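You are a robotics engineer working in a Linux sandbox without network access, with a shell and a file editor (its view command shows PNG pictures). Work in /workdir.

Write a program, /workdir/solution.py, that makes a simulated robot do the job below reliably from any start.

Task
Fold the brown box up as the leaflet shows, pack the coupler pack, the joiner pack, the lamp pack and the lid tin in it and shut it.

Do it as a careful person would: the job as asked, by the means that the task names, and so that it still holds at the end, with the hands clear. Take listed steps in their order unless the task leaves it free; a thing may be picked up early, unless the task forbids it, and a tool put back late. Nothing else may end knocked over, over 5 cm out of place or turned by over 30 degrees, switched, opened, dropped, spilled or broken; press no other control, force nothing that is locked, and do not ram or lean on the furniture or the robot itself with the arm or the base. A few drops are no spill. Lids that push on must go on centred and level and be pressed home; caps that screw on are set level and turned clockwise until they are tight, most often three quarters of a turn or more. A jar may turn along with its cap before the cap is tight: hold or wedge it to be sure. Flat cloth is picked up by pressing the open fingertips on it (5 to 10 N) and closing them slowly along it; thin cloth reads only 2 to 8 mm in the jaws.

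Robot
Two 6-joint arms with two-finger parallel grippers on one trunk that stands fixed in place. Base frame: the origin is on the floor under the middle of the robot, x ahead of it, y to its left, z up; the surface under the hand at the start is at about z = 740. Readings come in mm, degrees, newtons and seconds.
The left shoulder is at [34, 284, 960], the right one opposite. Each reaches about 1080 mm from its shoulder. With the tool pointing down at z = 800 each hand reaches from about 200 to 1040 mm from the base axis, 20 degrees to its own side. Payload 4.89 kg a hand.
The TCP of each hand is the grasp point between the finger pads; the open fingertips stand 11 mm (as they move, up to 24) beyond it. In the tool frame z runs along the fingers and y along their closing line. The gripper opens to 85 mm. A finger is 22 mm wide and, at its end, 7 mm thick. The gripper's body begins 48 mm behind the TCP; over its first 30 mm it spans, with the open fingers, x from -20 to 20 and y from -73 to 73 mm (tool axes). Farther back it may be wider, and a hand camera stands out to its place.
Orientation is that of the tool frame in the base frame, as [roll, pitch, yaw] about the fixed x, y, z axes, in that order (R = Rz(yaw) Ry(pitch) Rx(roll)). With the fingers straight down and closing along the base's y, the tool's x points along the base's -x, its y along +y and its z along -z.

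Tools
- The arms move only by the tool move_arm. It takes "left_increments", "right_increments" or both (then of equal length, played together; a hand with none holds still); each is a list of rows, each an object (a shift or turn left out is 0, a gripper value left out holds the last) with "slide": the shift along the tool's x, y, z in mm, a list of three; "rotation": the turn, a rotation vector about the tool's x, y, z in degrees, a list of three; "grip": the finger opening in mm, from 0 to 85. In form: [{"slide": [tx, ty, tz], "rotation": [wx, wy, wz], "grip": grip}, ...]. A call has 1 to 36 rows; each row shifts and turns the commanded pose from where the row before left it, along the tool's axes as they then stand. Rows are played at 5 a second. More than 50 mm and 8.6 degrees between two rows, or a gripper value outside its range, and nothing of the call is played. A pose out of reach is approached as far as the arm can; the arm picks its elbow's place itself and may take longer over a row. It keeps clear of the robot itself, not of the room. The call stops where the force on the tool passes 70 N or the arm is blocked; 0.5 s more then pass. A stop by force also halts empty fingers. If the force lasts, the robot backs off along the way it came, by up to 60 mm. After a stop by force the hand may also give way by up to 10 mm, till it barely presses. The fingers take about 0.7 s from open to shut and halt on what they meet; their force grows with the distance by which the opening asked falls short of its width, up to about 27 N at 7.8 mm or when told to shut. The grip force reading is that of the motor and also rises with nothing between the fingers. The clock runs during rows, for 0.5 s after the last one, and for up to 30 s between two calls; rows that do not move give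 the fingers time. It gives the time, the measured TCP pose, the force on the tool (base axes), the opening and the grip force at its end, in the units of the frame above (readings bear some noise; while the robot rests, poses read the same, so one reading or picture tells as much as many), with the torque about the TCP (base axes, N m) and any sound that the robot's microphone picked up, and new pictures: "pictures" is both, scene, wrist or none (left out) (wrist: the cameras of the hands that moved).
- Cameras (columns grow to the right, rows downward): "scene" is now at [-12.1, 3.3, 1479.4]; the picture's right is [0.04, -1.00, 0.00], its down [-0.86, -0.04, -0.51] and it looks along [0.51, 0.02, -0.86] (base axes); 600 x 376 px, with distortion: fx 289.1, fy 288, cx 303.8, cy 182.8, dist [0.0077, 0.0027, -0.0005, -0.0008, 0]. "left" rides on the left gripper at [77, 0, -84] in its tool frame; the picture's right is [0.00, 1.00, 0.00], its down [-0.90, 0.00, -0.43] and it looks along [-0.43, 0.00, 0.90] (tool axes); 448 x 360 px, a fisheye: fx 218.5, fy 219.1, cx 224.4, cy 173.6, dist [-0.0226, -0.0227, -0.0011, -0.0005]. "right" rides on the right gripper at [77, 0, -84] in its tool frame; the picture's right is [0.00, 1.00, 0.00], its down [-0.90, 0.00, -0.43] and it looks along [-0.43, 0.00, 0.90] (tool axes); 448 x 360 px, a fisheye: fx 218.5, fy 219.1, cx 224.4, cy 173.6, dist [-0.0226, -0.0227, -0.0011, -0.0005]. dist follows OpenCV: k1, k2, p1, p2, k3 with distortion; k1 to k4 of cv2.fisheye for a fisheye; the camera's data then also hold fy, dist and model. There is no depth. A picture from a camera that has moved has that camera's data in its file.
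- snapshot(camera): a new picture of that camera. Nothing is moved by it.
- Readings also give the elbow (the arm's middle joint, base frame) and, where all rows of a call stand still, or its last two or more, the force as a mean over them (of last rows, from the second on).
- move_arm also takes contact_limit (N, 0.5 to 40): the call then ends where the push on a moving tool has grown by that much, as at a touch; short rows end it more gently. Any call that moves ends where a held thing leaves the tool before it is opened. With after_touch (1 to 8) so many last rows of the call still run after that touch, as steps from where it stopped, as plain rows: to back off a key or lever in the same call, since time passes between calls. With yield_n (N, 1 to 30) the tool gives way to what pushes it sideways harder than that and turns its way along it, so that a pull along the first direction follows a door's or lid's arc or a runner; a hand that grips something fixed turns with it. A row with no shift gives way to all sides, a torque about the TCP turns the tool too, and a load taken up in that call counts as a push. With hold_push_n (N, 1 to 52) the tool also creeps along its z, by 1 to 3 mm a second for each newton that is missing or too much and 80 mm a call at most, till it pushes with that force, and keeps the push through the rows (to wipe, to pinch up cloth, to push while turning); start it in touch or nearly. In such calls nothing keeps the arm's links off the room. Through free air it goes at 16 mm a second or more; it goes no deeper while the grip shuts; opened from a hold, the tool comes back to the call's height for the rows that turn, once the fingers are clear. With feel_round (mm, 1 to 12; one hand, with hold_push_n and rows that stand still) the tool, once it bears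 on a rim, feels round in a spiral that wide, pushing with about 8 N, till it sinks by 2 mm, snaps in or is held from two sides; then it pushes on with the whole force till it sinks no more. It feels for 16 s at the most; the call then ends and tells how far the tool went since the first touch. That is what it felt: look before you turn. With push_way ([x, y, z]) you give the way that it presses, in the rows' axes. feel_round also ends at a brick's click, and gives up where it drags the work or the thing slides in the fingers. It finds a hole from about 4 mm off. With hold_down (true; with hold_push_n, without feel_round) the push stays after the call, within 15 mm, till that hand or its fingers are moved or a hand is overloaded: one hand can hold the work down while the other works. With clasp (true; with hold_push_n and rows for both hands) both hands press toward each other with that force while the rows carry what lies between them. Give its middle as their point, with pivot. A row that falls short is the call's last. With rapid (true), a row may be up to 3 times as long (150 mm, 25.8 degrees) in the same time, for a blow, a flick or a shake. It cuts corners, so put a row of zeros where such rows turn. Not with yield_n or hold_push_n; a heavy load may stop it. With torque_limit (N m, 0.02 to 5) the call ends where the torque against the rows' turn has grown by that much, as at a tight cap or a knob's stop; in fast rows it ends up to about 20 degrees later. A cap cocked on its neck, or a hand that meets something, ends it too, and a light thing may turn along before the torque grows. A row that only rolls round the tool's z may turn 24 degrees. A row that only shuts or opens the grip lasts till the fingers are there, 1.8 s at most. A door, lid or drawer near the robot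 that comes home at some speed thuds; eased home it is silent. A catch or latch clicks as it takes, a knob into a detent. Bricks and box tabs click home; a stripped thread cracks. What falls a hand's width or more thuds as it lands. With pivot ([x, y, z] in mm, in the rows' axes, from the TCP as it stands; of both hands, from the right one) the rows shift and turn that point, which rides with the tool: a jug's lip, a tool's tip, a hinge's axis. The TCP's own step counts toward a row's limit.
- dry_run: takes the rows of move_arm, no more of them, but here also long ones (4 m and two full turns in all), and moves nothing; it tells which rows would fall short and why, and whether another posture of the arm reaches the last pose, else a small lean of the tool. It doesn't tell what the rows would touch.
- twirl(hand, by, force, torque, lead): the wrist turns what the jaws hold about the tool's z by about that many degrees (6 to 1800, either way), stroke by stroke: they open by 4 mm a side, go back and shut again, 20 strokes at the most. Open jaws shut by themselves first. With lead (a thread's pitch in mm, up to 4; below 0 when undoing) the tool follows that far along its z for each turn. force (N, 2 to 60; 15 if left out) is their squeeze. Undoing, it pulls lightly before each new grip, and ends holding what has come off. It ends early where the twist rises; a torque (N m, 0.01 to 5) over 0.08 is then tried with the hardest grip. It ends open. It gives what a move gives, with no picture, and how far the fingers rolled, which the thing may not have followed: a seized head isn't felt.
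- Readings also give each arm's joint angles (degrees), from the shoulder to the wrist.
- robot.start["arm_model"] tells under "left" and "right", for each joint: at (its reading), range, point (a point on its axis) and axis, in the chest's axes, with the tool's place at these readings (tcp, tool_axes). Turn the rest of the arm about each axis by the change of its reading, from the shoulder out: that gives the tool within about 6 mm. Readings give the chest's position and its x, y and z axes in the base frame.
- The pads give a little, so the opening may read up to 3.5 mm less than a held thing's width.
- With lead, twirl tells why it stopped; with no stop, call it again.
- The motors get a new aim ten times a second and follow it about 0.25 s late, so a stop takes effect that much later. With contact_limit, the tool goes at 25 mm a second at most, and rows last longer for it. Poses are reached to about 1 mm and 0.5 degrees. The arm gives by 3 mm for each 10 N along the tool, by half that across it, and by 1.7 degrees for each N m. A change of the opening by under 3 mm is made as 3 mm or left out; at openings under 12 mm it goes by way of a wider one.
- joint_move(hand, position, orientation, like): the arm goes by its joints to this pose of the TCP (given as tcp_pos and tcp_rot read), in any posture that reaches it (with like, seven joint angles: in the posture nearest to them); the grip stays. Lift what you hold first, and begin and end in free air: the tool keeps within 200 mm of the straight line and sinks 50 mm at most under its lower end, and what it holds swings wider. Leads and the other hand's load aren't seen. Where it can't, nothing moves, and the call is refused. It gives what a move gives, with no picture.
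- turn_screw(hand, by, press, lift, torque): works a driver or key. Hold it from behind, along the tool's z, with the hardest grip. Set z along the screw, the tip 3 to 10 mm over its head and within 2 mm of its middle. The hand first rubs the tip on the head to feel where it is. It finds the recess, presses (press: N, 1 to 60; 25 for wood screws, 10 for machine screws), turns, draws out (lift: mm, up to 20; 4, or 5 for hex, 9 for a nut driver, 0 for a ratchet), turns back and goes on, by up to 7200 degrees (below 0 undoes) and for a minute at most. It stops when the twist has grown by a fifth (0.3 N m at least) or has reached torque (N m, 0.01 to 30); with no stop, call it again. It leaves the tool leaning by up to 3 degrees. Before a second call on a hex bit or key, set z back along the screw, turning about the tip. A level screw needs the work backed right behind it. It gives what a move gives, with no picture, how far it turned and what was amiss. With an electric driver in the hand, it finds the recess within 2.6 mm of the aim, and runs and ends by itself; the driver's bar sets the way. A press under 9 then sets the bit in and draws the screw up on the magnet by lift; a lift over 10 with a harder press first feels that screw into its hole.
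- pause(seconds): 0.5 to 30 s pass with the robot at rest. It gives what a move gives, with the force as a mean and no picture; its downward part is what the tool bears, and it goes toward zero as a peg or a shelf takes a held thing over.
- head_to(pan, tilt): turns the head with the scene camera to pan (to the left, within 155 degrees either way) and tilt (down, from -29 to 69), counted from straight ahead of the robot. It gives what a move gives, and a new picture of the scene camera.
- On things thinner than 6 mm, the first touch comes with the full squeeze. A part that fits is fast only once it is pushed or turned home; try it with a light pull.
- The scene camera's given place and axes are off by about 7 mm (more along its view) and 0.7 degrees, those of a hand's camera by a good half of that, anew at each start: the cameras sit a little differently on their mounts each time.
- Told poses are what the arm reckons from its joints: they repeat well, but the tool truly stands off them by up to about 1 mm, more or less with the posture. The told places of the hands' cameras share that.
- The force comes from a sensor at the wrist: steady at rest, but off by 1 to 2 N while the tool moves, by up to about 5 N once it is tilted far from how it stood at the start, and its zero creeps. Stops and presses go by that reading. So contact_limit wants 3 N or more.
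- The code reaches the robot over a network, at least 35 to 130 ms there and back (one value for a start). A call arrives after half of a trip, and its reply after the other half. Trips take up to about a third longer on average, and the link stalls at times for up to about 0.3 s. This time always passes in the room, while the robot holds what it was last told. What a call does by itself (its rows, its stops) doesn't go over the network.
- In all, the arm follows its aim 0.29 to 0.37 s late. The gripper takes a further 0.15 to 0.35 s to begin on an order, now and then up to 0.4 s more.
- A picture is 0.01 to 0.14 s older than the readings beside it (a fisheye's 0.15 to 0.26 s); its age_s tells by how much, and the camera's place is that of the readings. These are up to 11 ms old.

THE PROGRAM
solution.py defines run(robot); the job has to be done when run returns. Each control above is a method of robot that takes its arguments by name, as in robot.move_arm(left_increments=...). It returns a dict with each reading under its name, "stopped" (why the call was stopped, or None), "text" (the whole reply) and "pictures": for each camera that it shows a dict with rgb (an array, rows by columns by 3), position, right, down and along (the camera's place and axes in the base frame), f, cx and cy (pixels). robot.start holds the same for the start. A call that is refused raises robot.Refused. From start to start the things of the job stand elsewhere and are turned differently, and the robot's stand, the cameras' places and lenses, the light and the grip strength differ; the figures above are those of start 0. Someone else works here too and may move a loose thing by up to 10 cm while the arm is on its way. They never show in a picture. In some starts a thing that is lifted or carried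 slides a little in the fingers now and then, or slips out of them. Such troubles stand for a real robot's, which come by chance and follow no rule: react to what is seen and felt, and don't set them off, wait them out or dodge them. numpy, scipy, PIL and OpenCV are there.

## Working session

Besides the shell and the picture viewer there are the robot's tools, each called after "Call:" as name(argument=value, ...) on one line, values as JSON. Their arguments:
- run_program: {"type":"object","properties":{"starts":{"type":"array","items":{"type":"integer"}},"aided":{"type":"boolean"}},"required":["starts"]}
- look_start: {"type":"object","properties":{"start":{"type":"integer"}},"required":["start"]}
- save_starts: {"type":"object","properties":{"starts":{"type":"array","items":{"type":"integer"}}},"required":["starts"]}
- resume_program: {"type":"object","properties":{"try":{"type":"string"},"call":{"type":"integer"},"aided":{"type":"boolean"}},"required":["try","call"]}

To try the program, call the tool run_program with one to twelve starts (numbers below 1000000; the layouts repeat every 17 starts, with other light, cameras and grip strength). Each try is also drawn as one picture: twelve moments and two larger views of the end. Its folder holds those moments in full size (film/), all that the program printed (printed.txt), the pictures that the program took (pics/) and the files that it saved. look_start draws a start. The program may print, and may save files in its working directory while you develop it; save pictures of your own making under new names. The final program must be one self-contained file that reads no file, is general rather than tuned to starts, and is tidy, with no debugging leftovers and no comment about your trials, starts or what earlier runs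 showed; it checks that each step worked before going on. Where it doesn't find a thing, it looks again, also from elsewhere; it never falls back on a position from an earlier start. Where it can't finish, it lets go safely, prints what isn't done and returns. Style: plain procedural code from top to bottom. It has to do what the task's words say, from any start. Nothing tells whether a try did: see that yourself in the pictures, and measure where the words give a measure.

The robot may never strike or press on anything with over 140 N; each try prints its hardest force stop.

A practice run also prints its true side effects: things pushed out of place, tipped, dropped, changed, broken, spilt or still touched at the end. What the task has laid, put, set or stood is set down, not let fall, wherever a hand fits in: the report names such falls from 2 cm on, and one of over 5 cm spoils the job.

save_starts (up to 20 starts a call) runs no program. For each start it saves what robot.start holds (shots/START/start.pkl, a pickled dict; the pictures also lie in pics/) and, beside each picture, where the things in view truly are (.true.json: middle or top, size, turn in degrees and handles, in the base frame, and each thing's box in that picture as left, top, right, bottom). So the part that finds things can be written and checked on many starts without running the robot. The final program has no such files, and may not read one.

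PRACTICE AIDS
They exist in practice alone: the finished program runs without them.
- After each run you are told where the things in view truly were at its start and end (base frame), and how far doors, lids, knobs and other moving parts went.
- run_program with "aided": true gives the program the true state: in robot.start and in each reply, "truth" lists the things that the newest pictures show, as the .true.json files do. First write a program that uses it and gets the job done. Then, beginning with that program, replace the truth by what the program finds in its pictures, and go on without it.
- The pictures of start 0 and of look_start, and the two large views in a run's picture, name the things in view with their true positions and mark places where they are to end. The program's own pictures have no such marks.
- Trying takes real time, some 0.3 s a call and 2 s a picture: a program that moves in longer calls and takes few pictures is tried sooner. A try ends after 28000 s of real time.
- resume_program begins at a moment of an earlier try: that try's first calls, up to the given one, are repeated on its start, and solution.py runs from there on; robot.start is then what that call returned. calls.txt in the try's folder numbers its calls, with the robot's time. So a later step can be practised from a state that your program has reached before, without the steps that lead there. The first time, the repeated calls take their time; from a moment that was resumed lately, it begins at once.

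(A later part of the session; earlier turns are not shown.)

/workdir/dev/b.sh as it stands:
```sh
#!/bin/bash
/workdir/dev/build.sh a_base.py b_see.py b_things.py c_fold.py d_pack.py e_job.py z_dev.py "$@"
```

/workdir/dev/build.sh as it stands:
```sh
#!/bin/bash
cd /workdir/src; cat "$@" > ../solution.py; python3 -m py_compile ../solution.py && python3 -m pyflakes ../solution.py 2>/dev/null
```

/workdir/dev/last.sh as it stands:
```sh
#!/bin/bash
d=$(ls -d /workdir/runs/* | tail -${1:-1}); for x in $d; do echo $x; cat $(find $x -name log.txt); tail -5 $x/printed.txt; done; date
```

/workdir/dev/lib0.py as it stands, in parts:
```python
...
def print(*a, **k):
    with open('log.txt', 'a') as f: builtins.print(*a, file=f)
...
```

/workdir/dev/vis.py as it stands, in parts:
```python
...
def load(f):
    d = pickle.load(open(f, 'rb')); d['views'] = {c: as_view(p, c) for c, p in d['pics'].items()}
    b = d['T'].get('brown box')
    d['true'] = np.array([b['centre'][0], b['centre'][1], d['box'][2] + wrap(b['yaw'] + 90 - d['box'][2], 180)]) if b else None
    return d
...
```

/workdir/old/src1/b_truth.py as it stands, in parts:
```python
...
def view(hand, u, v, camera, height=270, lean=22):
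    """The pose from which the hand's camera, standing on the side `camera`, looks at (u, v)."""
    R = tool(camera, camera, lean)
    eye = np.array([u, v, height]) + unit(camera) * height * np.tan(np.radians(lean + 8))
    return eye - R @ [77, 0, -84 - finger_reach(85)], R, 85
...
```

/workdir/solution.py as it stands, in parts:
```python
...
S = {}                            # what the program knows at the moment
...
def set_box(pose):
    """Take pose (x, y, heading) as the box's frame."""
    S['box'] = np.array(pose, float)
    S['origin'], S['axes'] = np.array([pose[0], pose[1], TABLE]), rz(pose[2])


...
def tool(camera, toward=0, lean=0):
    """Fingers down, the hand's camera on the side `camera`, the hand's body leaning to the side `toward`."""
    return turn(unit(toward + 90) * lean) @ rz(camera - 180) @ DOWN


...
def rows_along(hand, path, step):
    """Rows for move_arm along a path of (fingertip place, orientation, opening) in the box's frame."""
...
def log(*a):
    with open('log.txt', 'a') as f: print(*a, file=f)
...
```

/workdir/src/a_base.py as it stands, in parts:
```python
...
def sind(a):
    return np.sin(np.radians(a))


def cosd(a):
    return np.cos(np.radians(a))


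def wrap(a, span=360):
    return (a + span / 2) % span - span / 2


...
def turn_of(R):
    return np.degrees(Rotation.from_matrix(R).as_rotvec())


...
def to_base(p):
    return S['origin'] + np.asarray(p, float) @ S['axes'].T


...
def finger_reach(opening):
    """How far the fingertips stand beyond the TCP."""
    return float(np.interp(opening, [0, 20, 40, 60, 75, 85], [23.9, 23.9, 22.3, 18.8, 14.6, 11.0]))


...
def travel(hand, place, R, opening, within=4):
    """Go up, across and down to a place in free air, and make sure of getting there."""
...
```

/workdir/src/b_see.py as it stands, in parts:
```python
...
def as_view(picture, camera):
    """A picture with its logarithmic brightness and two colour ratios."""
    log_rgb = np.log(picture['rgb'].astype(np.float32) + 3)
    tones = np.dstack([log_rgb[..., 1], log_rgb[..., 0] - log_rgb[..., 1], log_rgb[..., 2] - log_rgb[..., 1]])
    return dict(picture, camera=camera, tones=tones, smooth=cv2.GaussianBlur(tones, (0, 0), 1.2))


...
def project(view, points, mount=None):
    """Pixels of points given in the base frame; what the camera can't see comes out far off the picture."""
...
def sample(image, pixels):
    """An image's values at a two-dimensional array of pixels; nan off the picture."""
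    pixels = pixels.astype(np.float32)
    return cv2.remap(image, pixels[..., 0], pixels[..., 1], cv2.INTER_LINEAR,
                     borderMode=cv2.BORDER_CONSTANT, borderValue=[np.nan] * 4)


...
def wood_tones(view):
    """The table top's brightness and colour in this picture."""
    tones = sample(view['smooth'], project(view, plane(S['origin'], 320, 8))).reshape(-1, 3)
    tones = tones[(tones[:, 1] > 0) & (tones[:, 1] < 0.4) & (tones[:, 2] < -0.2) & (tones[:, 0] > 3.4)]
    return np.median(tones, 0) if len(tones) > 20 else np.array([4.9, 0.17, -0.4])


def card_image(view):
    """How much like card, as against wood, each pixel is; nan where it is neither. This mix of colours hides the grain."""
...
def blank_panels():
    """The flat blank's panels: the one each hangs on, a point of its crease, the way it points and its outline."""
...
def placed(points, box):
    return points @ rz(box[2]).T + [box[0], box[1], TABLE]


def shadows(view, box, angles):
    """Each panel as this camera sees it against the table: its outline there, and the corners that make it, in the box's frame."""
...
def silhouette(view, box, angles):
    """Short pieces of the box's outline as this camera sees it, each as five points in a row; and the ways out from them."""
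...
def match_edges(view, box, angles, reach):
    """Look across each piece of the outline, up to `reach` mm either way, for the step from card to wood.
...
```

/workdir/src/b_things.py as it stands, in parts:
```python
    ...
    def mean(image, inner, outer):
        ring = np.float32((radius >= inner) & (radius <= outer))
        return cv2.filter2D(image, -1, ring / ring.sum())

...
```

```bash
cd /workdir && python3 - <<'E'
import pickle,glob,numpy as np
for s in range(17):
    d=pickle.load(open(f'shots/{s}/start.pkl','rb'))
    print(s, d['chest position'], np.round(d['chest axes'][0],3), d['arm_model']['left']['point'][0], d['left_tcp_pos'], d['right_tcp_pos'], d['left_joint angles'][3:6], d['right_joint angles'][3:6])
E
sed -n 150,215p runs/052_start24/calls.txt | cut -c1-150
```

```text
0 [-0.1, -0.0, 960.0] [1. 0. 0.] [60.0, 420.0, 0.0] [525.6, 194.4, 1034.6] [503.1, -365.6, 1046.0] [102.8, 105.9, 90.0] [111.3, 103.8, 90.0]
1 [0.0, 0.1, 960.1] [1. 0. 0.] [60.0, 420.0, 0.0] [630.6, 183.3, 987.5] [636.3, -393.4, 977.2] [91.4, 109.9, 90.0] [99.4, 113.1, 90.0]
2 [-0.1, -0.0, 959.9] [1. 0. 0.] [60.0, 420.0, 0.0] [587.6, 309.5, 1070.2] [580.2, -169.8, 1018.6] [95.5, 100.5, 90.0] [95.4, 107.1, 90.0]
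3 [-0.1, 0.1, 959.9] [1. 0. 0.] [60.0, 420.0, 0.0] [543.8, 136.5, 1071.2] [503.1, -376.9, 1034.9] [92.0, 100.0, 90.0] [112.7, 105.6, 90.2]
4 [0.1, 0.1, 959.9] [1. 0. 0.] [60.0, 420.0, 0.0] [587.7, 262.3, 1027.5] [617.9, -277.0, 994.7] [98.7, 106.5, 90.0] [97.9, 110.7, 90.0]
5 [0.1, 0.0, 959.9] [1. 0. 0.] [60.0, 420.0, 0.0] [692.1, 321.7, 1015.2] [601.7, -306.4, 982.2] [84.7, 105.0, 90.0] [102.8, 113.2, 90.0]
6 [0.1, -0.1, 960.1] [1. 0. 0.] [60.0, 420.0, 0.0] [526.6, 191.0, 1057.3] [528.1, -188.5, 1025.9] [99.8, 102.4, 90.1] [103.2, 107.3, 90.0]
7 [-0.1, 0.1, 959.9] [1. 0. 0.] [60.0, 420.0, 0.0] [642.4, 78.5, 1000.7] [586.4, -485.1, 1064.3] [79.3, 104.8, 90.0] [97.6, 101.5, 90.0]
8 [-0.1, 0.1, 960.0] [1. 0. 0.] [60.0, 420.0, 0.0] [552.4, 93.9, 1027.5] [554.6, -365.3, 1044.5] [92.2, 105.4, 90.0] [104.6, 104.6, 90.0]
9 [0.2, 0.0, 959.9] [1. 0. 0.] [60.0, 420.0, 0.0] [536.6, 327.9, 984.1] [549.9, -108.6, 1034.7] [112.7, 113.8, 89.9] [93.1, 104.8, 90.0]
10 [0.0, -0.0, 959.8] [1. 0. 0.] [60.0, 420.0, 0.0] [640.6, 474.0, 1015.5] [652.0, -101.8, 987.7] [94.7, 107.5, 89.9] [81.4, 107.0, 90.1]
11 [0.0, 0.0, 960.0] [1. 0. 0.] [60.0, 420.0, 0.0] [618.3, 438.7, 1030.4] [649.0, -175.9, 1031.5] [97.1, 105.9, 90.0] [83.4, 102.8, 90.0]
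12 [0.2, 0.1, 960.0] [1. 0. 0.] [60.0, 420.0, 0.0] [529.8, 183.5, 1055.5] [690.9, -312.9, 973.3] [99.2, 102.7, 90.0] [88.8, 110.9, 90.0]
13 [0.1, -0.1, 960.2] [1. 0. 0.] [60.0, 420.0, 0.0] [698.8, 194.7, 978.0] [700.3, -369.8, 1005.6] [81.1, 107.7, 90.0] [85.4, 106.3, 90.1]
14 [0.1, -0.0, 959.9] [1. 0. 0.] [60.0, 420.0, 0.0] [734.7, 325.4, 986.6] [565.2, -279.3, 1035.5] [79.5, 106.4, 90.0] [101.7, 105.7, 90.0]
15 [-0.0, 0.1, 960.0] [1. 0. 0.] [60.0, 420.0, 0.0] [525.6, 194.5, 1035.1] [644.9, -246.3, 1039.0] [102.8, 105.8, 90.1] [87.6, 103.0, 90.0]
16 [-0.0, -0.0, 960.0] [1. 0. 0.] [60.0, 420.0, 0.0] [560.2, 262.7, 1008.2] [707.2, -295.3, 1021.5] [104.6, 109.8, 90.0] [80.4, 103.0, 90.0]
150 261.5 s move_arm
151 262.8 s move_arm
152 264.3 s move_arm
153 265.9 s move_arm
154 267.0 s pause
155 267.1 s snapshot
156 267.1 s snapshot
157 269.2 s move_arm
158 274.1 s move_arm
159 277.6 s pause
160 279.3 s move_arm
161 280.4 s move_arm
162 282.5 s move_arm
163 287.4 s move_arm
164 290.9 s pause
165 292.6 s move_arm
166 293.7 s move_arm
167 295.4 s move_arm
168 296.9 s move_arm
169 298.0 s move_arm
170 299.7 s move_arm
171 300.8 s move_arm
172 302.5 s move_arm
173 303.6 s pause
174 303.6 s snapshot
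175 303.7 s snapshot
176 306.6 s move_arm
177 308.7 s move_arm
178 309.8 s pause
179 309.8 s snapshot
180 309.9 s snapshot
181 311.9 s move_arm
182 313.2 s move_arm
183 315.4 s move_arm
184 319.6 s move_arm
185 320.6 s pause
186 320.6 s snapshot
187 320.7 s snapshot
188 322.0 s pause
189 322.1 s snapshot
190 324.8 s move_arm
191 327.3 s move_arm
192 328.2 s move_arm
193 329.1 s move_arm
194 330.0 s move_arm
195 330.9 s move_arm
196 331.8 s move_arm
197 332.6 s move_arm
198 333.5 s move_arm
199 334.4 s move_arm
200 335.3 s move_arm
201 336.2 s move_arm
202 339.5 s move_arm
203 341.0 s move_arm
204 343.3 s move_arm
205 347.8 s move_arm
206 353.4 s pause
207 356.1 s move_arm
208 356.1 s snapshot
209 357.4 s move_arm
210 360.1 s move_arm
211 361.0 s move_arm
212 362.0 s move_arm
213 362.9 s move_arm
214 363.8 s move_arm
215 364.6 s move_arm
```

```bash
cd /workdir && cp solution.py solution_052.py && cat > src/x.py <<'E'


def dry(paths):
    saved = dict(S['opening'])
    rows = {h: rows_along(h, p, 4000) for h, p in paths.items()}
    S['opening'] = saved
    return S['robot'].dry_run(**{h + '_increments': r for h, r in rows.items()})


def dev_start(todo):
    import time
    set_box((0, 0, 0))
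    r = dry({'right': [((400, -200, 12), tool(-90), 0), ((330, -200, 12), tool(-90), 0), ((300, -200, 12), tool(-90), 0), ((270, -200, 12), tool(-90), 0), ((240, -200, 12), tool(-90), 0), ((200, -200, 12), tool(-90), 0), ((400, -200, 12), tool(-90), 0)]})
    log({k: v for k, v in r.items() if k != 'pictures'})
    r = S['robot'].dry_run(right_increments=[{'slide': [-500, 0, 250]}, {'slide': [500, 0, 0]}, {'slide': [0, 500, -200]}, {'slide': [0, -500, 0], 'rotation': [0, 0, 170]}, {'rotation': [0, 0, 170]}])
    log(r['text'])
    r = S['robot'].dry_run(right_increments=[{'slide': [0, 0, 50]}, {'slide': [0, 250, 0]}], left_increments=[{'slide': [0, -200, 50]}, {}])
    log(r['text'])
    r = S['robot'].dry_run(right_increments=[{'slide': [0, 0, 50]}])
    log(r['text'])
    return []
E
dev/b.sh x.py
```

```text
(no output)
```

Call:
run_program(starts=[0], aided=true)

```text
start 0: the program ran to its end; ended at 0 s after 7 calls; force stops 0; side effects: none; picture: runs/053_start0/film.png
truly, at the start (base frame, mm): brown box middle [433.0, -70.0, 741.0], turned -86.0 degrees; coupler pack middle [382.0, 185.0, 749.0], turned -80.0 degrees; brown box inside top [435.0, -70.0, 743.0], turned -86.0 degrees; joiner pack middle [504.0, 131.0, 749.0], turned 135.0 degrees; lamp pack middle [571.0, -254.0, 749.0], turned -46.0 degrees; lid tin middle [400.0, -284.0, 749.0], turned 128.0 degrees; folded red t-shirt middle [390.0, -487.0, 771.0], turned 1.0 degrees; brown box left back ear middle [506.0, 49.0, 741.0], turned to 0.0 degrees (shut 90.0, open 0.0); folded red t-shirt middle [397.0, -477.0, 750.0], turned -1.0 degrees; brown box left lid wing middle [587.0, 44.0, 741.0], turned to 0.0 degrees (shut 90.0, open 0.0); brown box left side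 middle [426.0, 44.0, 741.0], turned to 0.0 degrees (shut 90.0, open 0.0); brown box right back ear middle [522.0, -178.0, 741.0], turned to 0.0 degrees (shut 90.0, open 0.0); brown box right side middle [441.0, -184.0, 741.0], turned to 0.0 degrees (shut 90.0, open 0.0); brown box right lid wing middle [601.0, -162.0, 741.0], turned to 0.0 degrees (shut 90.0, open 0.0); brown box left front ear middle [341.0, 38.0, 741.0], turned to -0.0 degrees (shut 90.0, open 0.0); brown box right front ear middle [357.0, -189.0, 741.0], turned to -0.0 degrees (shut 90.0, open 0.0)
truly, at the end (base frame, mm): brown box middle [433.0, -70.0, 741.0], turned -86.0 degrees; coupler pack middle [382.0, 185.0, 749.0], turned -80.0 degrees; brown box inside top [435.0, -70.0, 743.0], turned -86.0 degrees; joiner pack middle [504.0, 131.0, 749.0], turned 135.0 degrees; lamp pack middle [571.0, -254.0, 749.0], turned -46.0 degrees; lid tin middle [400.0, -284.0, 749.0], turned 128.0 degrees; folded red t-shirt middle [390.0, -487.0, 771.0], turned 1.0 degrees; brown box left back ear middle [506.0, 49.0, 741.0], turned to 0.0 degrees (shut 90.0, open 0.0); folded red t-shirt middle [397.0, -477.0, 750.0], turned -1.0 degrees; brown box left lid wing middle [587.0, 44.0, 741.0], turned to 0.0 degrees (shut 90.0, open 0.0); brown box left side middle [426.0, 44.0, 741.0], turned to 0.0 degrees (shut 90.0, open 0.0); brown box right back ear middle [522.0, -178.0, 741.0], turned to 0.0 degrees (shut 90.0, open 0.0); brown box right side middle [441.0, -184.0, 741.0], turned to 0.0 degrees (shut 90.0, open 0.0); brown box right lid wing middle [601.0, -162.0, 741.0], turned to 0.0 degrees (shut 90.0, open 0.0); brown box left front ear middle [341.0, 38.0, 741.0], turned to -0.0 degrees (shut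 90.0, open 0.0); brown box right front ear middle [357.0, -189.0, 741.0], turned to -0.0 degrees (shut 90.0, open 0.0)
truly, parts that move: brown box left back ear turns from 90 (shut) to 0 (open) degrees: 0 at the start, 0 to 0 on the way, 0 at the end; brown box left lid wing turns from 90 (shut) to 0 (open) degrees: 0 at the start, 0 to 0 on the way, 0 at the end; brown box left side turns from 90 (shut) to 0 (open) degrees: 0 at the start, 0 to 0 on the way, 0 at the end; brown box right back ear turns from 90 (shut) to 0 (open) degrees: 0 at the start, 0 to 0 on the way, 0 at the end; brown box right side turns from 90 (shut) to 0 (open) degrees: 0 at the start, 0 to 0 on the way, 0 at the end; brown box right lid wing turns from 90 (shut) to 0 (open) degrees: 0 at the start, 0 to 0 on the way, 0 at the end; brown box left front ear turns from 90 (shut) to 0 (open) degrees: -0 at the start, -0 to -0 on the way, -0 at the end; brown box right front ear turns from 90 (shut) to 0 (open) degrees: -0 at the start, -0 to -0 on the way, -0 at the end
The box is folded, packed and shut.
```

```bash
cd /workdir && dev/last.sh | cut -c1-2500
```

```text
/workdir/runs/053_start0
{'stopped': None, 'text': "right hand would fall short: row 17 (row 17: the arm would meet the robot's body; short by 21.0 mm and 0.0 degrees; another posture of the arm reaches the last pose)", 'right hand would fall short': "row 17 (row 17: the arm would meet the robot's body; short by 21.0 mm and 0.0 degrees; another posture of the arm reaches the last pose)", 'truth': [{'name': 'brown box', 'centre': [433.0, -70.0, 741.0], 'size': [183.0, 118.0, 3.0], 'yaw': -86.0, 'tilt': 0, 'foot_top_z': [740.0, 743.0]}, {'name': 'coupler pack', 'centre': [382.0, 185.0, 749.0], 'size': [62.0, 40.0, 19.0], 'yaw':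 -80.0, 'tilt': 0, 'foot_top_z': [740.0, 759.0]}, {'name': 'brown box inside', 'top': [435.0, -70.0, 743.0], 'size': [156.0, 81.0], 'yaw': -86.0}, {'name': 'joiner pack', 'centre': [504.0, 131.0, 749.0], 'size': [60.0, 36.0, 18.0], 'yaw': 135.0, 'tilt': 0, 'foot_top_z': [740.0, 758.0]}, {'name': 'lamp pack', 'centre': [571.0, -254.0, 749.0], 'size': [52.0, 38.0, 19.0], 'yaw': -46.0, 'tilt': 0, 'foot_top_z': [740.0, 759.0]}, {'name': 'lid tin', 'centre': [400.0, -284.0, 749.0], 'size': [45.0, 45.0, 18.0], 'yaw': 128.0, 'tilt': 0, 'foot_top_z': [740.0, 758.0]}, {'name': 'folded red t-shirt', 'centre': [390.0, -487.0, 771.0], 'size': [215.0, 244.0, 21.0], 'yaw': 1.0, 'tilt': 0, 'foot_top_z': [761.0, 781.0]}, {'name': 'brown box left back ear', 'centre': [506.0, 49.0, 741.0], 'handles': [[526.0, 41.0, 741.0]], 'moves': 'turns', 'axis': [0.07, -1.0, 0.0], 'pivot': [481.0, 48.0, 741.0], 'now': 0.0, 'shut_open': [90.0, 0.0]}, {'name': 'folded red t-shirt', 'centre': [397.0, -477.0, 750.0], 'size': [215.0, 244.0, 21.0], 'yaw': -1.0, 'tilt': 0, 'foot_top_z': [738.0, 762.0]}, {'name': 'brown box left lid wing', 'centre': [587.0, 44.0, 741.0], 'handles': [[596.0, 57.0, 741.0]], 'moves': 'turns', 'axis': [1.0, 0.07, 0.0], 'pivot': [585.0, 28.0, 741.0], 'now': 0.0, 'shut_open': [90.0, 0.0]}, {'name': 'brown box left side', 'centre': [426.0, 44.0, 741.0], 'moves': 'turns', 'axis': [1.0, 0.07, 0.0], 'pivot': [427.0, 21.0, 741.0], 'now': 0.0, 'shut_open': [90.0, 0.0]}, {'name': 'brown box right back ear', 'centre': [522.0, -178.0, 741.0], 'handles': [[541.0, -173.0, 741.0]], 'moves': 'turns', 'axis': [0.07, -1.0, 0.0], 'pivot': [497.0, -181.0, 741.0], 'now': 0.0, 'shut_open': [90.0, 0.0]}, {'name': 'brown box right side', 'centre': [441.0, -184.0, 741.0], 'moves': 'turns', 'axis': [-1.0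, -0.07, 0.0], 'pivot': [439.0, -161.0, 741.0], 'now': 0.0, 'shut_open': [90.0, 0.0]}, {'na
right hand would fall short: row 1, 3, 5 (row 1: joint 3 at its end (1 is at the shoulder); short by 24.0 mm and 0.0 degrees; another posture of the arm reaches the last pose)
every row is in reach
every row is in reach
     end  [-433.   70.   -4.]
The box is folded, packed and shut.
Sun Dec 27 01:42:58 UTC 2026
```

```bash
cd /workdir && cat > src/x.py <<'E'


import re
def one_rows(hand, path):
    p0, R0 = S['aim'][hand]; rows = []
    for place, R, opening in path:
        R1 = S['axes'] @ R; p1 = to_base(place) - R1[:, 2] * finger_reach(opening)
        rows.append({'slide': ((p1 - p0) @ R0).tolist(), 'rotation': turn_of(R0.T @ R1).tolist(), 'grip': opening}); p0, R0 = p1, R1
    return rows
def short(hand, path):
    t = S['robot'].dry_run(**{hand + '_increments': one_rows(hand, path)})['text']
    m = re.search(r'row ([\d, ]+)\(row \d+: ([^;]*)', t)
    return ([int(x) for x in m.group(1).replace(',', ' ').split()], m.group(2)) if m else ([], t[:60])


def dev_start(todo):
    set_box((0, 0, 0))
    travel('left', (400, 650, 250), tool(90), 85)
    for z in (12, 115):
      for cam, tw, lean in [(-90, 0, 0), (180, 0, 0), (-90, 180, 25), (-90, -90, 25), (-90, 90, 25)]:
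        out = []
        for y in range(-500, 301, 100):
            xs = np.arange(500, 140, -10)
            rows, why = short('right', [((x, y, z), tool(cam, tw, lean), 36) for x in xs])
            out.append(f'{y}:{xs[rows[0]-1] if rows else None}{why[18:24] if rows else ""}')
        log(z, cam, tw, lean, out)
    for z in (12, 62, 115):
        xs = np.arange(900, 1080, 5)
        log('far', z, [(a, (lambda r: xs[r[0][0]-1] - 60 if r[0] else None)(short('right', [((60 + (x - 60) * cosd(a), -420 + (x - 60) * sind(a), z), tool(180), 36) for x in xs]))) for a in (0, 30)])
    travel('left', (500, 45, 100), tool(90, 90, 15), 20)
    for x in (400, 440, 500, 560, 600):
        ys = np.arange(-250, 100, 10)
        log('arm', x, [(cam, (lambda r: (ys[r[0][0]-1], r[1][10:]) if r[0] else None)(short('right', [((x, y, 100), tool(cam), 0) for y in ys]))) for cam in (-90, 180, 90)])
    return []
E
dev/b.sh x.py
```

```text
(no output)
```

Call:
run_program(starts=[0])

```text
start 0: the program ran to its end; ended at 14 s after 116 calls; force stops 0; side effects: none; picture: runs/054_start0/film.png
truly, at the start (base frame, mm): brown box middle [433.0, -70.0, 741.0], turned -86.0 degrees; coupler pack middle [382.0, 185.0, 749.0], turned -80.0 degrees; brown box inside top [435.0, -70.0, 743.0], turned -86.0 degrees; joiner pack middle [504.0, 131.0, 749.0], turned 135.0 degrees; lamp pack middle [571.0, -254.0, 749.0], turned -46.0 degrees; lid tin middle [400.0, -284.0, 749.0], turned 128.0 degrees; folded red t-shirt middle [390.0, -487.0, 771.0], turned 1.0 degrees; brown box left back ear middle [506.0, 49.0, 741.0], turned to 0.0 degrees (shut 90.0, open 0.0); folded red t-shirt middle [397.0, -477.0, 750.0], turned -1.0 degrees; brown box left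 lid wing middle [587.0, 44.0, 741.0], turned to 0.0 degrees (shut 90.0, open 0.0); brown box left side middle [426.0, 44.0, 741.0], turned to 0.0 degrees (shut 90.0, open 0.0); brown box right back ear middle [522.0, -178.0, 741.0], turned to 0.0 degrees (shut 90.0, open 0.0); brown box right side middle [441.0, -184.0, 741.0], turned to 0.0 degrees (shut 90.0, open 0.0); brown box right lid wing middle [601.0, -162.0, 741.0], turned to 0.0 degrees (shut 90.0, open 0.0); brown box left front ear middle [341.0, 38.0, 741.0], turned to -0.0 degrees (shut 90.0, open 0.0); brown box right front ear middle [357.0, -189.0, 741.0], turned to -0.0 degrees (shut 90.0, open 0.0)
truly, at the end (base frame, mm): brown box middle [433.0, -70.0, 741.0], turned -86.0 degrees; coupler pack middle [382.0, 185.0, 749.0], turned -80.0 degrees; brown box inside top [435.0, -70.0, 743.0], turned -86.0 degrees; joiner pack middle [504.0, 131.0, 749.0], turned 135.0 degrees; lamp pack middle [571.0, -254.0, 749.0], turned -46.0 degrees; lid tin middle [400.0, -284.0, 749.0], turned 128.0 degrees; brown box left back ear middle [506.0, 49.0, 741.0], turned to 0.0 degrees (shut 90.0, open 0.0); brown box left side middle [426.0, 44.0, 741.0], turned to 0.0 degrees (shut 90.0, open 0.0); brown box left lid wing middle [587.0, 44.0, 741.0], turned to 0.0 degrees (shut 90.0, open 0.0); brown box back wall middle [515.0, -64.0, 741.0], turned to -0.0 degrees (shut 90.0, open 0.0); brown box lid middle [591.0, -59.0, 741.0], turned to -0.0 degrees (shut 90.0, open 0.0); brown box left front ear middle [341.0, 38.0, 741.0], turned to -0.0 degrees (shut 90.0, open 0.0); brown box lid flap middle [663.0, -54.0, 741.0], turned to 0.0 degrees (shut 90.0, open 0.0); brown box front wall middle [352.0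, -76.0, 741.0], turned to -0.0 degrees (shut 90.0, open 0.0); brown box wall top middle [326.0, -77.0, 741.0], turned to -0.0 degrees (shut 90.0, open 0.0); brown box right back ear middle [522.0, -178.0, 741.0], turned to 0.0 degrees (shut 90.0, open 0.0)
truly, parts that move: brown box left back ear turns from 90 (shut) to 0 (open) degrees: 0 at the start, 0 to 0 on the way, 0 at the end; brown box left lid wing turns from 90 (shut) to 0 (open) degrees: 0 at the start, 0 to 0 on the way, 0 at the end; brown box left side turns from 90 (shut) to 0 (open) degrees: 0 at the start, 0 to 0 on the way, 0 at the end; brown box right back ear turns from 90 (shut) to 0 (open) degrees: 0 at the start, 0 to 0 on the way, 0 at the end; brown box right side turns from 90 (shut) to 0 (open) degrees: 0 at the start, 0 to 0 on the way, 0 at the end; brown box right lid wing turns from 90 (shut) to 0 (open) degrees: 0 at the start, 0 to 0 on the way, 0 at the end; brown box left front ear turns from 90 (shut) to 0 (open) degrees: -0 at the start, -0 to -0 on the way, -0 at the end; brown box right front ear turns from 90 (shut) to 0 (open) degrees: -0 at the start, -0 to -0 on the way, -0 at the end
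The box is folded, packed and shut.
```

```bash
cd /workdir && dev/last.sh | sed 's/np.int64//g' | cut -c1-400
```

```text
/workdir/runs/054_start0
12 -90 0 0 ['-500:310 the r', '-400:320 the r', '-300:300 the r', '-200:210 the r', '-100:210 the r', '0:210 the r', '100:210 the r', '200:210 the r', '300:280 the o']
12 180 0 0 ['-500:310 the r', '-400:320 the r', '-300:300 the r', '-200:210 the r', '-100:170 the r', '0:170 the r', '100:170 the r', '200:170 the r', '300:290 the o']
12 -90 180 25 ['-500:430 the r', '-400:440 the r', '-300:410 the r', '-200:330 the r', '-100:260 the r', '0:260 the r', '100:260 the r', '200:260 the r', '300:400 the o']
12 -90 -90 25 ['-500:230 the r', '-400:300 the r', '-300:330 the r', '-200:310 the r', '-100:240 the r', '0:230 the r', '100:230 the r', '200:230 the r', '300:230 the r']
12 -90 90 25 ['-500:330 the r', '-400:300 the r', '-300:230 the r', '-200:230 the r', '-100:230 the r', '0:230 the r', '100:230 the o', '200:290 the o', '300:500 (1 is']
115 -90 0 0 ['-500:230 the r', '-400:250 the r', '-300:220 the r', '-200:None', '-100:None', '0:None', '100:None', '200:220 the o', '300:310 the o']
115 180 0 0 ['-500:240 the r', '-400:260 the r', '-300:240 the r', '-200:None', '-100:None', '0:None', '100:None', '200:220 the o', '300:340 the o']
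115 -90 180 25 ['-500:390 the r', '-400:410 the r', '-300:380 the r', '-200:280 the r', '-100:None', '0:None', '100:None', '200:260 the o', '300:360 the o']
115 -90 -90 25 ['-500:200 (1 is', '-400:280 the r', '-300:280 the r', '-200:240 the r', '-100:170 the r', '0:None', '100:None', '200:None', '300:290 the o']
115 -90 90 25 ['-500:290 the r', '-400:230 the r', '-300:None', '-200:None', '-100:None', '0:None', '100:170 the o', '200:270 the o', '300:500 (1 is']
far 12 [(0, (930)), (30, (930))]
far 62 [(0, (925)), (30, (925))]
far 115 [(0, (920)), (30, (920))]
arm 400 [(-90, ((70), 'uld meet the other arm')), (180, ((70), 'uld meet the other arm')), (90, ((70), 'uld meet the other arm'))]
arm 440 [(-90, ((60), 'uld meet the other arm')), (180, ((60), 'uld meet the other arm')), (90, ((60), 'uld meet the other arm'))]
arm 500 [(-90, ((30), 'uld meet the other arm')), (180, ((30), 'uld meet the other arm')), (90, ((30), 'uld meet the other arm'))]
arm 560 [(-90, ((60), 'uld meet the other arm')), (180, ((60), 'uld meet the other arm')), (90, ((60), 'uld meet the other arm'))]
arm 600 [(-90, ((90), 'uld meet the other arm')), (180, ((90), 'uld meet the other arm')), (90, ((90), 'uld meet the other arm'))]
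     end  None
The box is folded, packed and shut.
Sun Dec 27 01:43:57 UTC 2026
```

```bash
cd /workdir && grep survey runs/052_start21/log.txt; cat > dev/vis.py <<'E'
import pickle, glob, sys, time
exec(open('/workdir/src/a_base.py').read()); exec(open('/workdir/src/b_see.py').read()); exec(open('/workdir/src/b_things.py').read())
np.set_printoptions(precision=1, suppress=True, linewidth=200)
def log(*a): print(*a)
def compare(*a): pass
NAMES = {'front wall': 'front', 'wall top': 'top', 'inner wall': 'inner', 'back wall': 'back', 'lid': 'lid', 'lid flap': 'flap',
         'left side': ('side', 1), 'right side': ('side', -1), 'left lid wing': ('wing', 1), 'right lid wing': ('wing', -1),
         'left front ear': ('ear', 1, -1), 'left back ear': ('ear', 1, 1), 'right front ear': ('ear', -1, -1), 'right back ear': ('ear', -1, 1)}
def load(f):
    if ':' in f:
        run, n = f.split(':'); f = glob.glob(f'/workdir/runs/{run}/d{int(n):03d}.pkl')[0]
    d = pickle.load(open(f, 'rb')); d['views'] = [as_view(p, c) for c, p in d['pics'].items()]
    b = d['T'].get('brown box')
    d['true'] = np.array([b['centre'][0], b['centre'][1], d['box'][2] + wrap(b['yaw'] + 90 - d['box'][2], 180)]) if b and 'centre' in b else None
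    d['true_angles'] = {NAMES[n[10:]]: t['now'] for n, t in d['T'].items() if n[10:] in NAMES and 'now' in t}
    S['mount'] = dict(d['mount']); set_box(d['box']); S['angles'] = dict(d['angles']); S['things'] = dict(d['things']); S['views'] = d['views']
    return d
def overlay(view, box, angles, zoom=2):
    im = cv2.resize(view['rgb'], None, fx=zoom, fy=zoom, interpolation=cv2.INTER_CUBIC)
    pieces, _ = silhouette(view, box, angles)
    for p in project(view, placed(pieces[:, 2], box)):
        if abs(p).max() < 2000: cv2.circle(im, tuple(np.int32(((p + .5) * zoom - .5) * 16)), 20, (255, 0, 0), -1, cv2.LINE_AA, 4)
    e = match_edges(view, box, angles, 2)
    px = project(view, placed(e['points'], box)); px = px + e['normal'] * (e['goal'] - (px * e['normal']).sum(1))[:, None]
    for p in px: cv2.circle(im, tuple(np.int32(((p + .5) * zoom - .5) * 16)), 20, (0, 255, 0), -1, cv2.LINE_AA, 4)
    return im
def sheet(ims, cols, name):
    ims = list(ims) + [np.zeros_like(ims[0])] * (-len(ims) % cols)
    cv2.imwrite(name, np.vstack([np.hstack(ims[i:i + cols]) for i in range(0, len(ims), cols)])[..., ::-1])
E
cat > dev/show.py <<'E'
exec(open('/workdir/dev/vis.py').read())
ims = []
for a in sys.argv[1:]:
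    d = load(a); ims += [v['rgb'] for v in d['views'] if v['camera'] != 'scene']
sheet(ims, 4 if len(ims) > 4 else 2, '/workdir/dev/show.png')
E
python3 dev/show.py 052_start24:17 052_start24:23 052_start29:16 052_start29:19 052_start17:15 052_start17:18
```

```text
survey 0.79 [634.   -9.6  49.7] [-0.7  1.2 -4.4 -0.7  0.2  0. ] [-0.8 -0.7  4.1 -0.3  0.1  0.2]
```

View /workdir/dev/show.png

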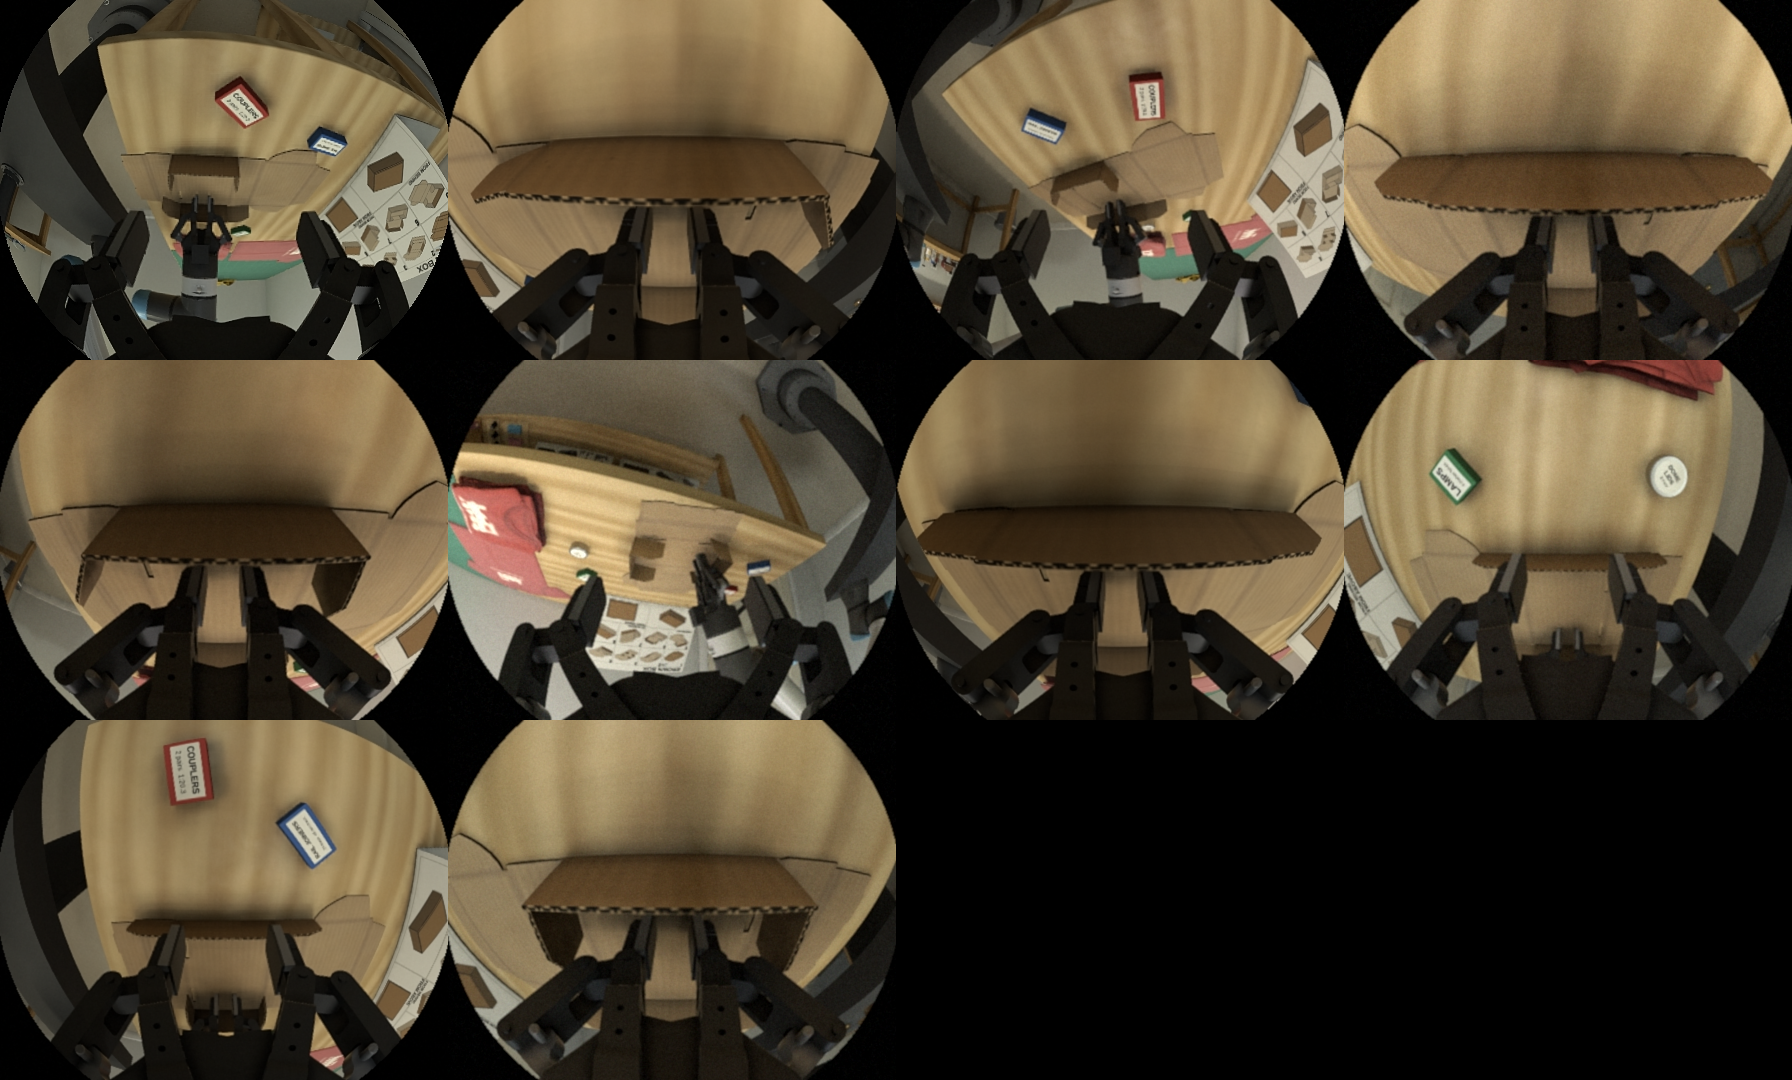

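```bash
cd /workdir && cat > dev/ear.py <<'E'
exec(open('/workdir/dev/vis.py').read())
def contrast(view, angles, panel):
    flat, corners = shadows(view, S['box'], angles)[list(blank_panels()).index(panel)]
    light = np.where(np.isfinite(card_image(view)) | (view['tones'][..., 1] > wood_tones(view)[1]), view['tones'][..., 0], np.nan).astype(np.float32)
    tot = n = 0
    for a, b, p, q in zip(flat, np.roll(flat, -1, 0), corners, np.roll(corners, -1, 0)):
        L = np.linalg.norm(q - p)
        if L < 15: continue
        pts = np.linspace(p, q, 11)[1:-1]
        px = project(view, placed(pts, S['box']))
        d = px[-1] - px[0]; nrm = d[::-1] * [1, -1] / max(np.linalg.norm(d), 1e-6)
        if np.linalg.norm(d) < 8: continue
        prof = sample(light, px[:, None] + nrm * np.arange(-4, 4.1, 1)[:, None])
        ok = np.isfinite(prof).all(1)
        if ok.sum() < 4: continue
        m = prof[ok].mean(0)
        step = np.abs(m[3:] - m[:-3]).max()
        w = L * ok.mean()
        tot += w * (min(step / 0.25, 1) - 0.5); n += w
    return tot
for run in sorted(glob.glob('/workdir/runs/052*')):
    for f in sorted(glob.glob(run + '/d*.pkl'))[12:26]:
        d = load(f)
        if len(d['views']) < 2 or d['angles'].get('inner'): continue
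        for s in (1, -1):
            for e in (-1, 1):
                k = ('ear', s, e)
                if not d['angles'].get(k): continue
                m = [[contrast(v, {**d['angles'], k: a}, k) for v in d['views']] for a in (88, 70, 55, 35, 15, 0)]
                t = d['true_angles'].get(k, np.nan); m = np.array(m)
                print(f[-16:], k, f'{t:.0f}', m.sum(1).round().astype(int), m[0].round(), 'WRONG' if (np.argmax(m.sum(1)) == 0) != (not t < 80) else '')
E
python3 dev/ear.py | head -120
```

```text
start17/d016.pkl ('ear', -1, -1) 87 [ 82  21 -15 -22 -30  21] [ 0. 82.] 
start17/d016.pkl ('ear', -1, 1) 88 [ 37  78  46  -2 -26  19] [ 0. 37.] WRONG
start17/d017.pkl ('ear', -1, -1) 87 [130  55  15   1  -6  57] [36. 94.] 
start17/d017.pkl ('ear', -1, 1) 88 [125  49   7   0   7  37] [36. 90.] 
start17/d018.pkl ('ear', -1, -1) 87 [137  52  25  20 -10  15] [55. 82.] 
start17/d018.pkl ('ear', -1, 1) 88 [141  76  54  16 -36   0] [59. 82.] 
start17/d019.pkl ('ear', 1, -1) 87 [ 83  53   4 -22 -15  10] [83.  0.] 
start17/d019.pkl ('ear', 1, 1) 88 [ 42  84  32 -13 -16  13] [47. -5.] WRONG
start17/d019.pkl ('ear', -1, -1) 87 [110  26  29  19   5  38] [29. 80.] 
start17/d019.pkl ('ear', -1, 1) 88 [ 85  34  34  25 -34   1] [29. 56.] 
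start17/d020.pkl ('ear', 1, -1) 87 [177  96  17  17  17  22] [83. 94.] 
start17/d020.pkl ('ear', 1, 1) 88 [133  87  19 -36 -32  27] [53. 80.] 
start17/d020.pkl ('ear', -1, -1) 87 [125  52  31  23  14  62] [36. 89.] 
start17/d020.pkl ('ear', -1, 1) 88 [124  26  10  32  44  44] [36. 89.] 
start17/d021.pkl ('ear', 1, -1) 87 [121 101  87 102  43  28] [34. 87.] 
start17/d021.pkl ('ear', 1, 1) 88 [96 53 46 28 19 32] [40. 56.] 
start17/d021.pkl ('ear', -1, -1) 87 [102  98  73  96  26  64] [34. 68.] 
start17/d021.pkl ('ear', -1, 1) 88 [ 62  -6 -29 -30 -51 -41] [ 0. 62.] 
start18/d016.pkl ('ear', 1, -1) 88 [ 40  19  48  27 -14  21] [ 0. 40.] WRONG
start18/d016.pkl ('ear', 1, 1) 89 [ 66  27 -11 -25 -17  15] [ 0. 66.] 
start18/d017.pkl ('ear', 1, -1) 88 [127  30  20  -2 -29  34] [57. 69.] 
start18/d017.pkl ('ear', 1, 1) 89 [141  52  42  19  13  35] [52. 90.] 
start18/d018.pkl ('ear', 1, -1) 88 [124  32  41  51 -15  42] [47. 76.] 
start18/d018.pkl ('ear', 1, 1) 89 [144  21  54  23 -52  -3] [59. 85.] 
start18/d019.pkl ('ear', 1, -1) 88 [137  25  42  38 -21  23] [61. 75.] 
start18/d019.pkl ('ear', 1, 1) 89 [125  29  24  27 -31  -1] [39. 86.] 
start18/d019.pkl ('ear', -1, -1) 87 [ 79  36 -11 -19 -28  16] [71.  8.] 
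start18/d019.pkl ('ear', -1, 1) 88 [44 27 67 31  1 19] [44.  0.] WRONG
start18/d020.pkl ('ear', 1, -1) 88 [155  46  21 -13 -21  11] [65. 90.] 
start18/d020.pkl ('ear', 1, 1) 89 [122  34  36  35  43  37] [46. 76.] 
start18/d020.pkl ('ear', -1, -1) 87 [161  45  -7  13 -15  14] [79. 82.] 
start18/d020.pkl ('ear', -1, 1) 88 [102  44  62  15 -18  15] [40. 62.] 
start18/d021.pkl ('ear', 1, -1) 88 [76 80 53 57 40 63] [29. 47.] WRONG
start18/d021.pkl ('ear', 1, 1) 89 [ 50 -12 -32 -38 -26 -56] [-3. 53.] 
start18/d021.pkl ('ear', -1, -1) 87 [ 61  50  33  49 -12 -33] [41. 20.] 
start18/d021.pkl ('ear', -1, 1) 88 [77 68 13 42 45 18] [38. 39.] 
start21/d016.pkl ('ear', 1, -1) 86 [ 20  54  48  29 -16  30] [ 46. -25.] WRONG
start21/d016.pkl ('ear', 1, 1) 89 [ 54   9 -16 -33 -27  -1] [52.  3.] 
start21/d017.pkl ('ear', 1, -1) 86 [151  22   4 -14 -23  39] [94. 57.] 
start21/d017.pkl ('ear', 1, 1) 89 [160  98  62  66  51  69] [82. 78.] 
start21/d018.pkl ('ear', 1, -1) 86 [105 -17  30  -2 -11  30] [65. 40.] 
start21/d018.pkl ('ear', 1, 1) 89 [121  52  71  36 -52 -16] [67. 53.] 
start21/d019.pkl ('ear', 1, -1) 86 [155  27  22 -27 -17   1] [83. 72.] 
start21/d019.pkl ('ear', 1, 1) 89 [ 92  33  34  47 -38   3] [77. 15.] 
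start21/d019.pkl ('ear', -1, -1) 88 [81 68 32 -6 -2 69] [ 0. 81.] 
start21/d019.pkl ('ear', -1, 1) 89 [78 78 69 20 41 36] [ 0. 78.] 
start21/d020.pkl ('ear', 1, -1) 86 [180  70  26  14  -2  22] [94. 85.] 
start21/d020.pkl ('ear', 1, 1) 89 [138  64  55  57  29  27] [73. 65.] 
start21/d020.pkl ('ear', -1, -1) 88 [165 124  51  14  24  94] [88. 77.] 
start21/d020.pkl ('ear', -1, 1) 89 [168  96  76  13  32  31] [90. 78.] 
start21/d021.pkl ('ear', 1, -1) 86 [ 65  61  10 -13 -20  47] [49. 16.] 
start21/d021.pkl ('ear', 1, 1) 89 [ 44 -12 -28 -44 -29   1] [44.  0.] 
start21/d021.pkl ('ear', -1, -1) 88 [68 51 44 87 -8  9] [36. 33.] WRONG
start21/d021.pkl ('ear', -1, 1) 89 [86 67 60 29 28 33] [50. 36.] 
start24/d016.pkl ('ear', -1, -1) 54 [-39 -28  17   4 -43 -47] [  0. -39.] 
start24/d016.pkl ('ear', -1, 1) 14 [ -7  20  34 -20 -26 -33] [ 0. -7.] 
start24/d018.pkl ('ear', -1, -1) 54 [-28 -10 145  70  17  51] [ -0. -28.] 
start24/d018.pkl ('ear', -1, 1) 14 [-61 -31 -20  25 128  67] [-13. -48.] 
start24/d019.pkl ('ear', -1, -1) 54 [ 32  64 142  68  24  54] [15. 17.] 
start24/d019.pkl ('ear', -1, 1) 14 [-28   0  26  15  83  52] [ -0. -28.] 
start24/d021.pkl ('ear', -1, -1) 54 [-12  18 147  65  20  62] [-7. -5.] 
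start24/d021.pkl ('ear', -1, 1) 14 [-45 -17 -10  35 128  71] [ -6. -39.] 
start24/d022.pkl ('ear', -1, -1) 54 [ 17  39 143  50  14  50] [16.  1.] 
start24/d022.pkl ('ear', -1, 1) 14 [-16   0  17   8  74  50] [ -5. -11.] 
start24/d023.pkl ('ear', 1, -1) 87 [ 79  44  19 -14 -12  18] [83. -4.] 
start24/d023.pkl ('ear', 1, 1) 88 [ 61  38   4 -26 -34   1] [ 78. -18.] 
start24/d023.pkl ('ear', -1, -1) 54 [ 12  19 133  94  54  90] [8. 4.] 
start24/d023.pkl ('ear', -1, 1) 14 [ 12 -15   0  27 107  65] [ 27. -16.] 
start24/d024.pkl ('ear', 1, -1) 87 [159 106  37   8  20  35] [83. 76.] 
start24/d024.pkl ('ear', 1, 1) 88 [165  63   6 -36 -41  22] [78. 86.] 
start24/d024.pkl ('ear', -1, -1) 54 [-25  12 150  69  15  22] [-14. -10.] 
start24/d024.pkl ('ear', -1, 1) 14 [-10  -5   2  51  80  80] [  4. -14.] 
start24/d025.pkl ('ear', 1, -1) 87 [ 84  71  72  95  20 -14] [36. 48.] WRONG
start24/d025.pkl ('ear', 1, 1) 88 [93 69 69 20 14 26] [41. 51.] 
start24/d025.pkl ('ear', -1, -1) 54 [ 70  81 106  53   5  34] [29. 41.] 
start24/d025.pkl ('ear', -1, 1) 14 [-20 -44 -56 -58  18  -4] [  0. -20.] 
start29/d016.pkl ('ear', 1, -1) 56 [ 3 11 62 49 -4 12] [-0.  3.] 
start29/d016.pkl ('ear', 1, 1) 88 [ 76  33  23 -10 -12   7] [73.  3.] 
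start29/d017.pkl ('ear', 1, -1) 56 [ -7  26 172  -3   2  63] [-16.  10.] 
start29/d017.pkl ('ear', 1, 1) 88 [163  77  66  48  16  52] [90. 73.] 
start29/d018.pkl ('ear', 1, -1) 56 [ 23  39 125  15   1  26] [17.  6.] 
start29/d018.pkl ('ear', 1, 1) 88 [116  67  62  15 -55  -6] [66. 50.] 
start29/d019.pkl ('ear', 1, -1) 56 [39 25 58 -4 -2 21] [-16.  54.] 
start29/d019.pkl ('ear', 1, 1) 88 [ 79  44  41  21 -32   2] [48. 30.] 
start29/d019.pkl ('ear', -1, -1) 89 [78 62 26  2 13 61] [ 0. 78.] 
start29/d019.pkl ('ear', -1, 1) 88 [78 78 78 45 36 36] [ 0. 78.] 
start29/d020.pkl ('ear', 1, -1) 56 [ -7  52 185  25  17  42] [-18.  11.] 
start29/d020.pkl ('ear', 1, 1) 88 [127  57  47  59  22  16] [66. 61.] 
start29/d020.pkl ('ear', -1, -1) 89 [166 120  70  52  41  57] [94. 72.] 
start29/d020.pkl ('ear', -1, 1) 88 [168  97  79  16  -1  34] [90. 78.] 
start29/d021.pkl ('ear', 1, -1) 56 [47 58 88 49 11 66] [13. 33.] 
start29/d021.pkl ('ear', 1, 1) 88 [ 36   0 -28 -29 -16 -12] [36.  0.] 
start29/d021.pkl ('ear', -1, -1) 89 [ 92  73  78 112  49  20] [61. 31.] WRONG
start29/d021.pkl ('ear', -1, 1) 88 [90 34 46 23 31 38] [54. 36.] 
start33/d016.pkl ('ear', 1, -1) 88 [ 32  48  36   5 -42   4] [ 45. -13.] WRONG
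start33/d016.pkl ('ear', 1, 1) 89 [ 78  19 -21 -30 -26   7] [78. -0.] 
start33/d017.pkl ('ear', 1, -1) 88 [151  44  -8  -6  10  59] [94. 57.] 
start33/d017.pkl ('ear', 1, 1) 89 [145  53  35  21  38  61] [90. 55.] 
start33/d018.pkl ('ear', 1, -1) 88 [128  51 101  38  36  68] [81. 47.] 
start33/d018.pkl ('ear', 1, 1) 89 [132  74 103  37 -23  15] [65. 67.] 
start33/d019.pkl ('ear', 1, -1) 88 [135  67  30  61  36  42] [80. 55.] 
start33/d019.pkl ('ear', 1, 1) 89 [101  43  33  44   2  15] [59. 42.] 
start33/d019.pkl ('ear', -1, -1) 87 [ 56   2 -17 -31 -50  -5] [ 0. 56.] 
start33/d019.pkl ('ear', -1, 1) 88 [48  9 34 48  8 24] [ 0. 48.] 
start33/d020.pkl ('ear', 1, -1) 88 [153  44   2  -9  16  65] [88. 65.] 
start33/d020.pkl ('ear', 1, 1) 89 [118  58  38  38  48  55] [56. 62.] 
start33/d020.pkl ('ear', -1, -1) 87 [156  62  22  14 -13   8] [94. 62.] 
start33/d020.pkl ('ear', -1, 1) 88 [137  41  46  42  -6  33] [90. 47.] 
start33/d021.pkl ('ear', 1, -1) 87 [84 95 65 56 43 46] [67. 17.] WRONG
start33/d021.pkl ('ear', 1, 1) 89 [ 40 -15 -15 -29 -44 -27] [40.  0.] 
start33/d021.pkl ('ear', -1, -1) 87 [ 88  63  60 109  45  31] [56. 33.] WRONG
start33/d021.pkl ('ear', -1, 1) 88 [92 58 67 45 35 48] [53. 39.] 
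```

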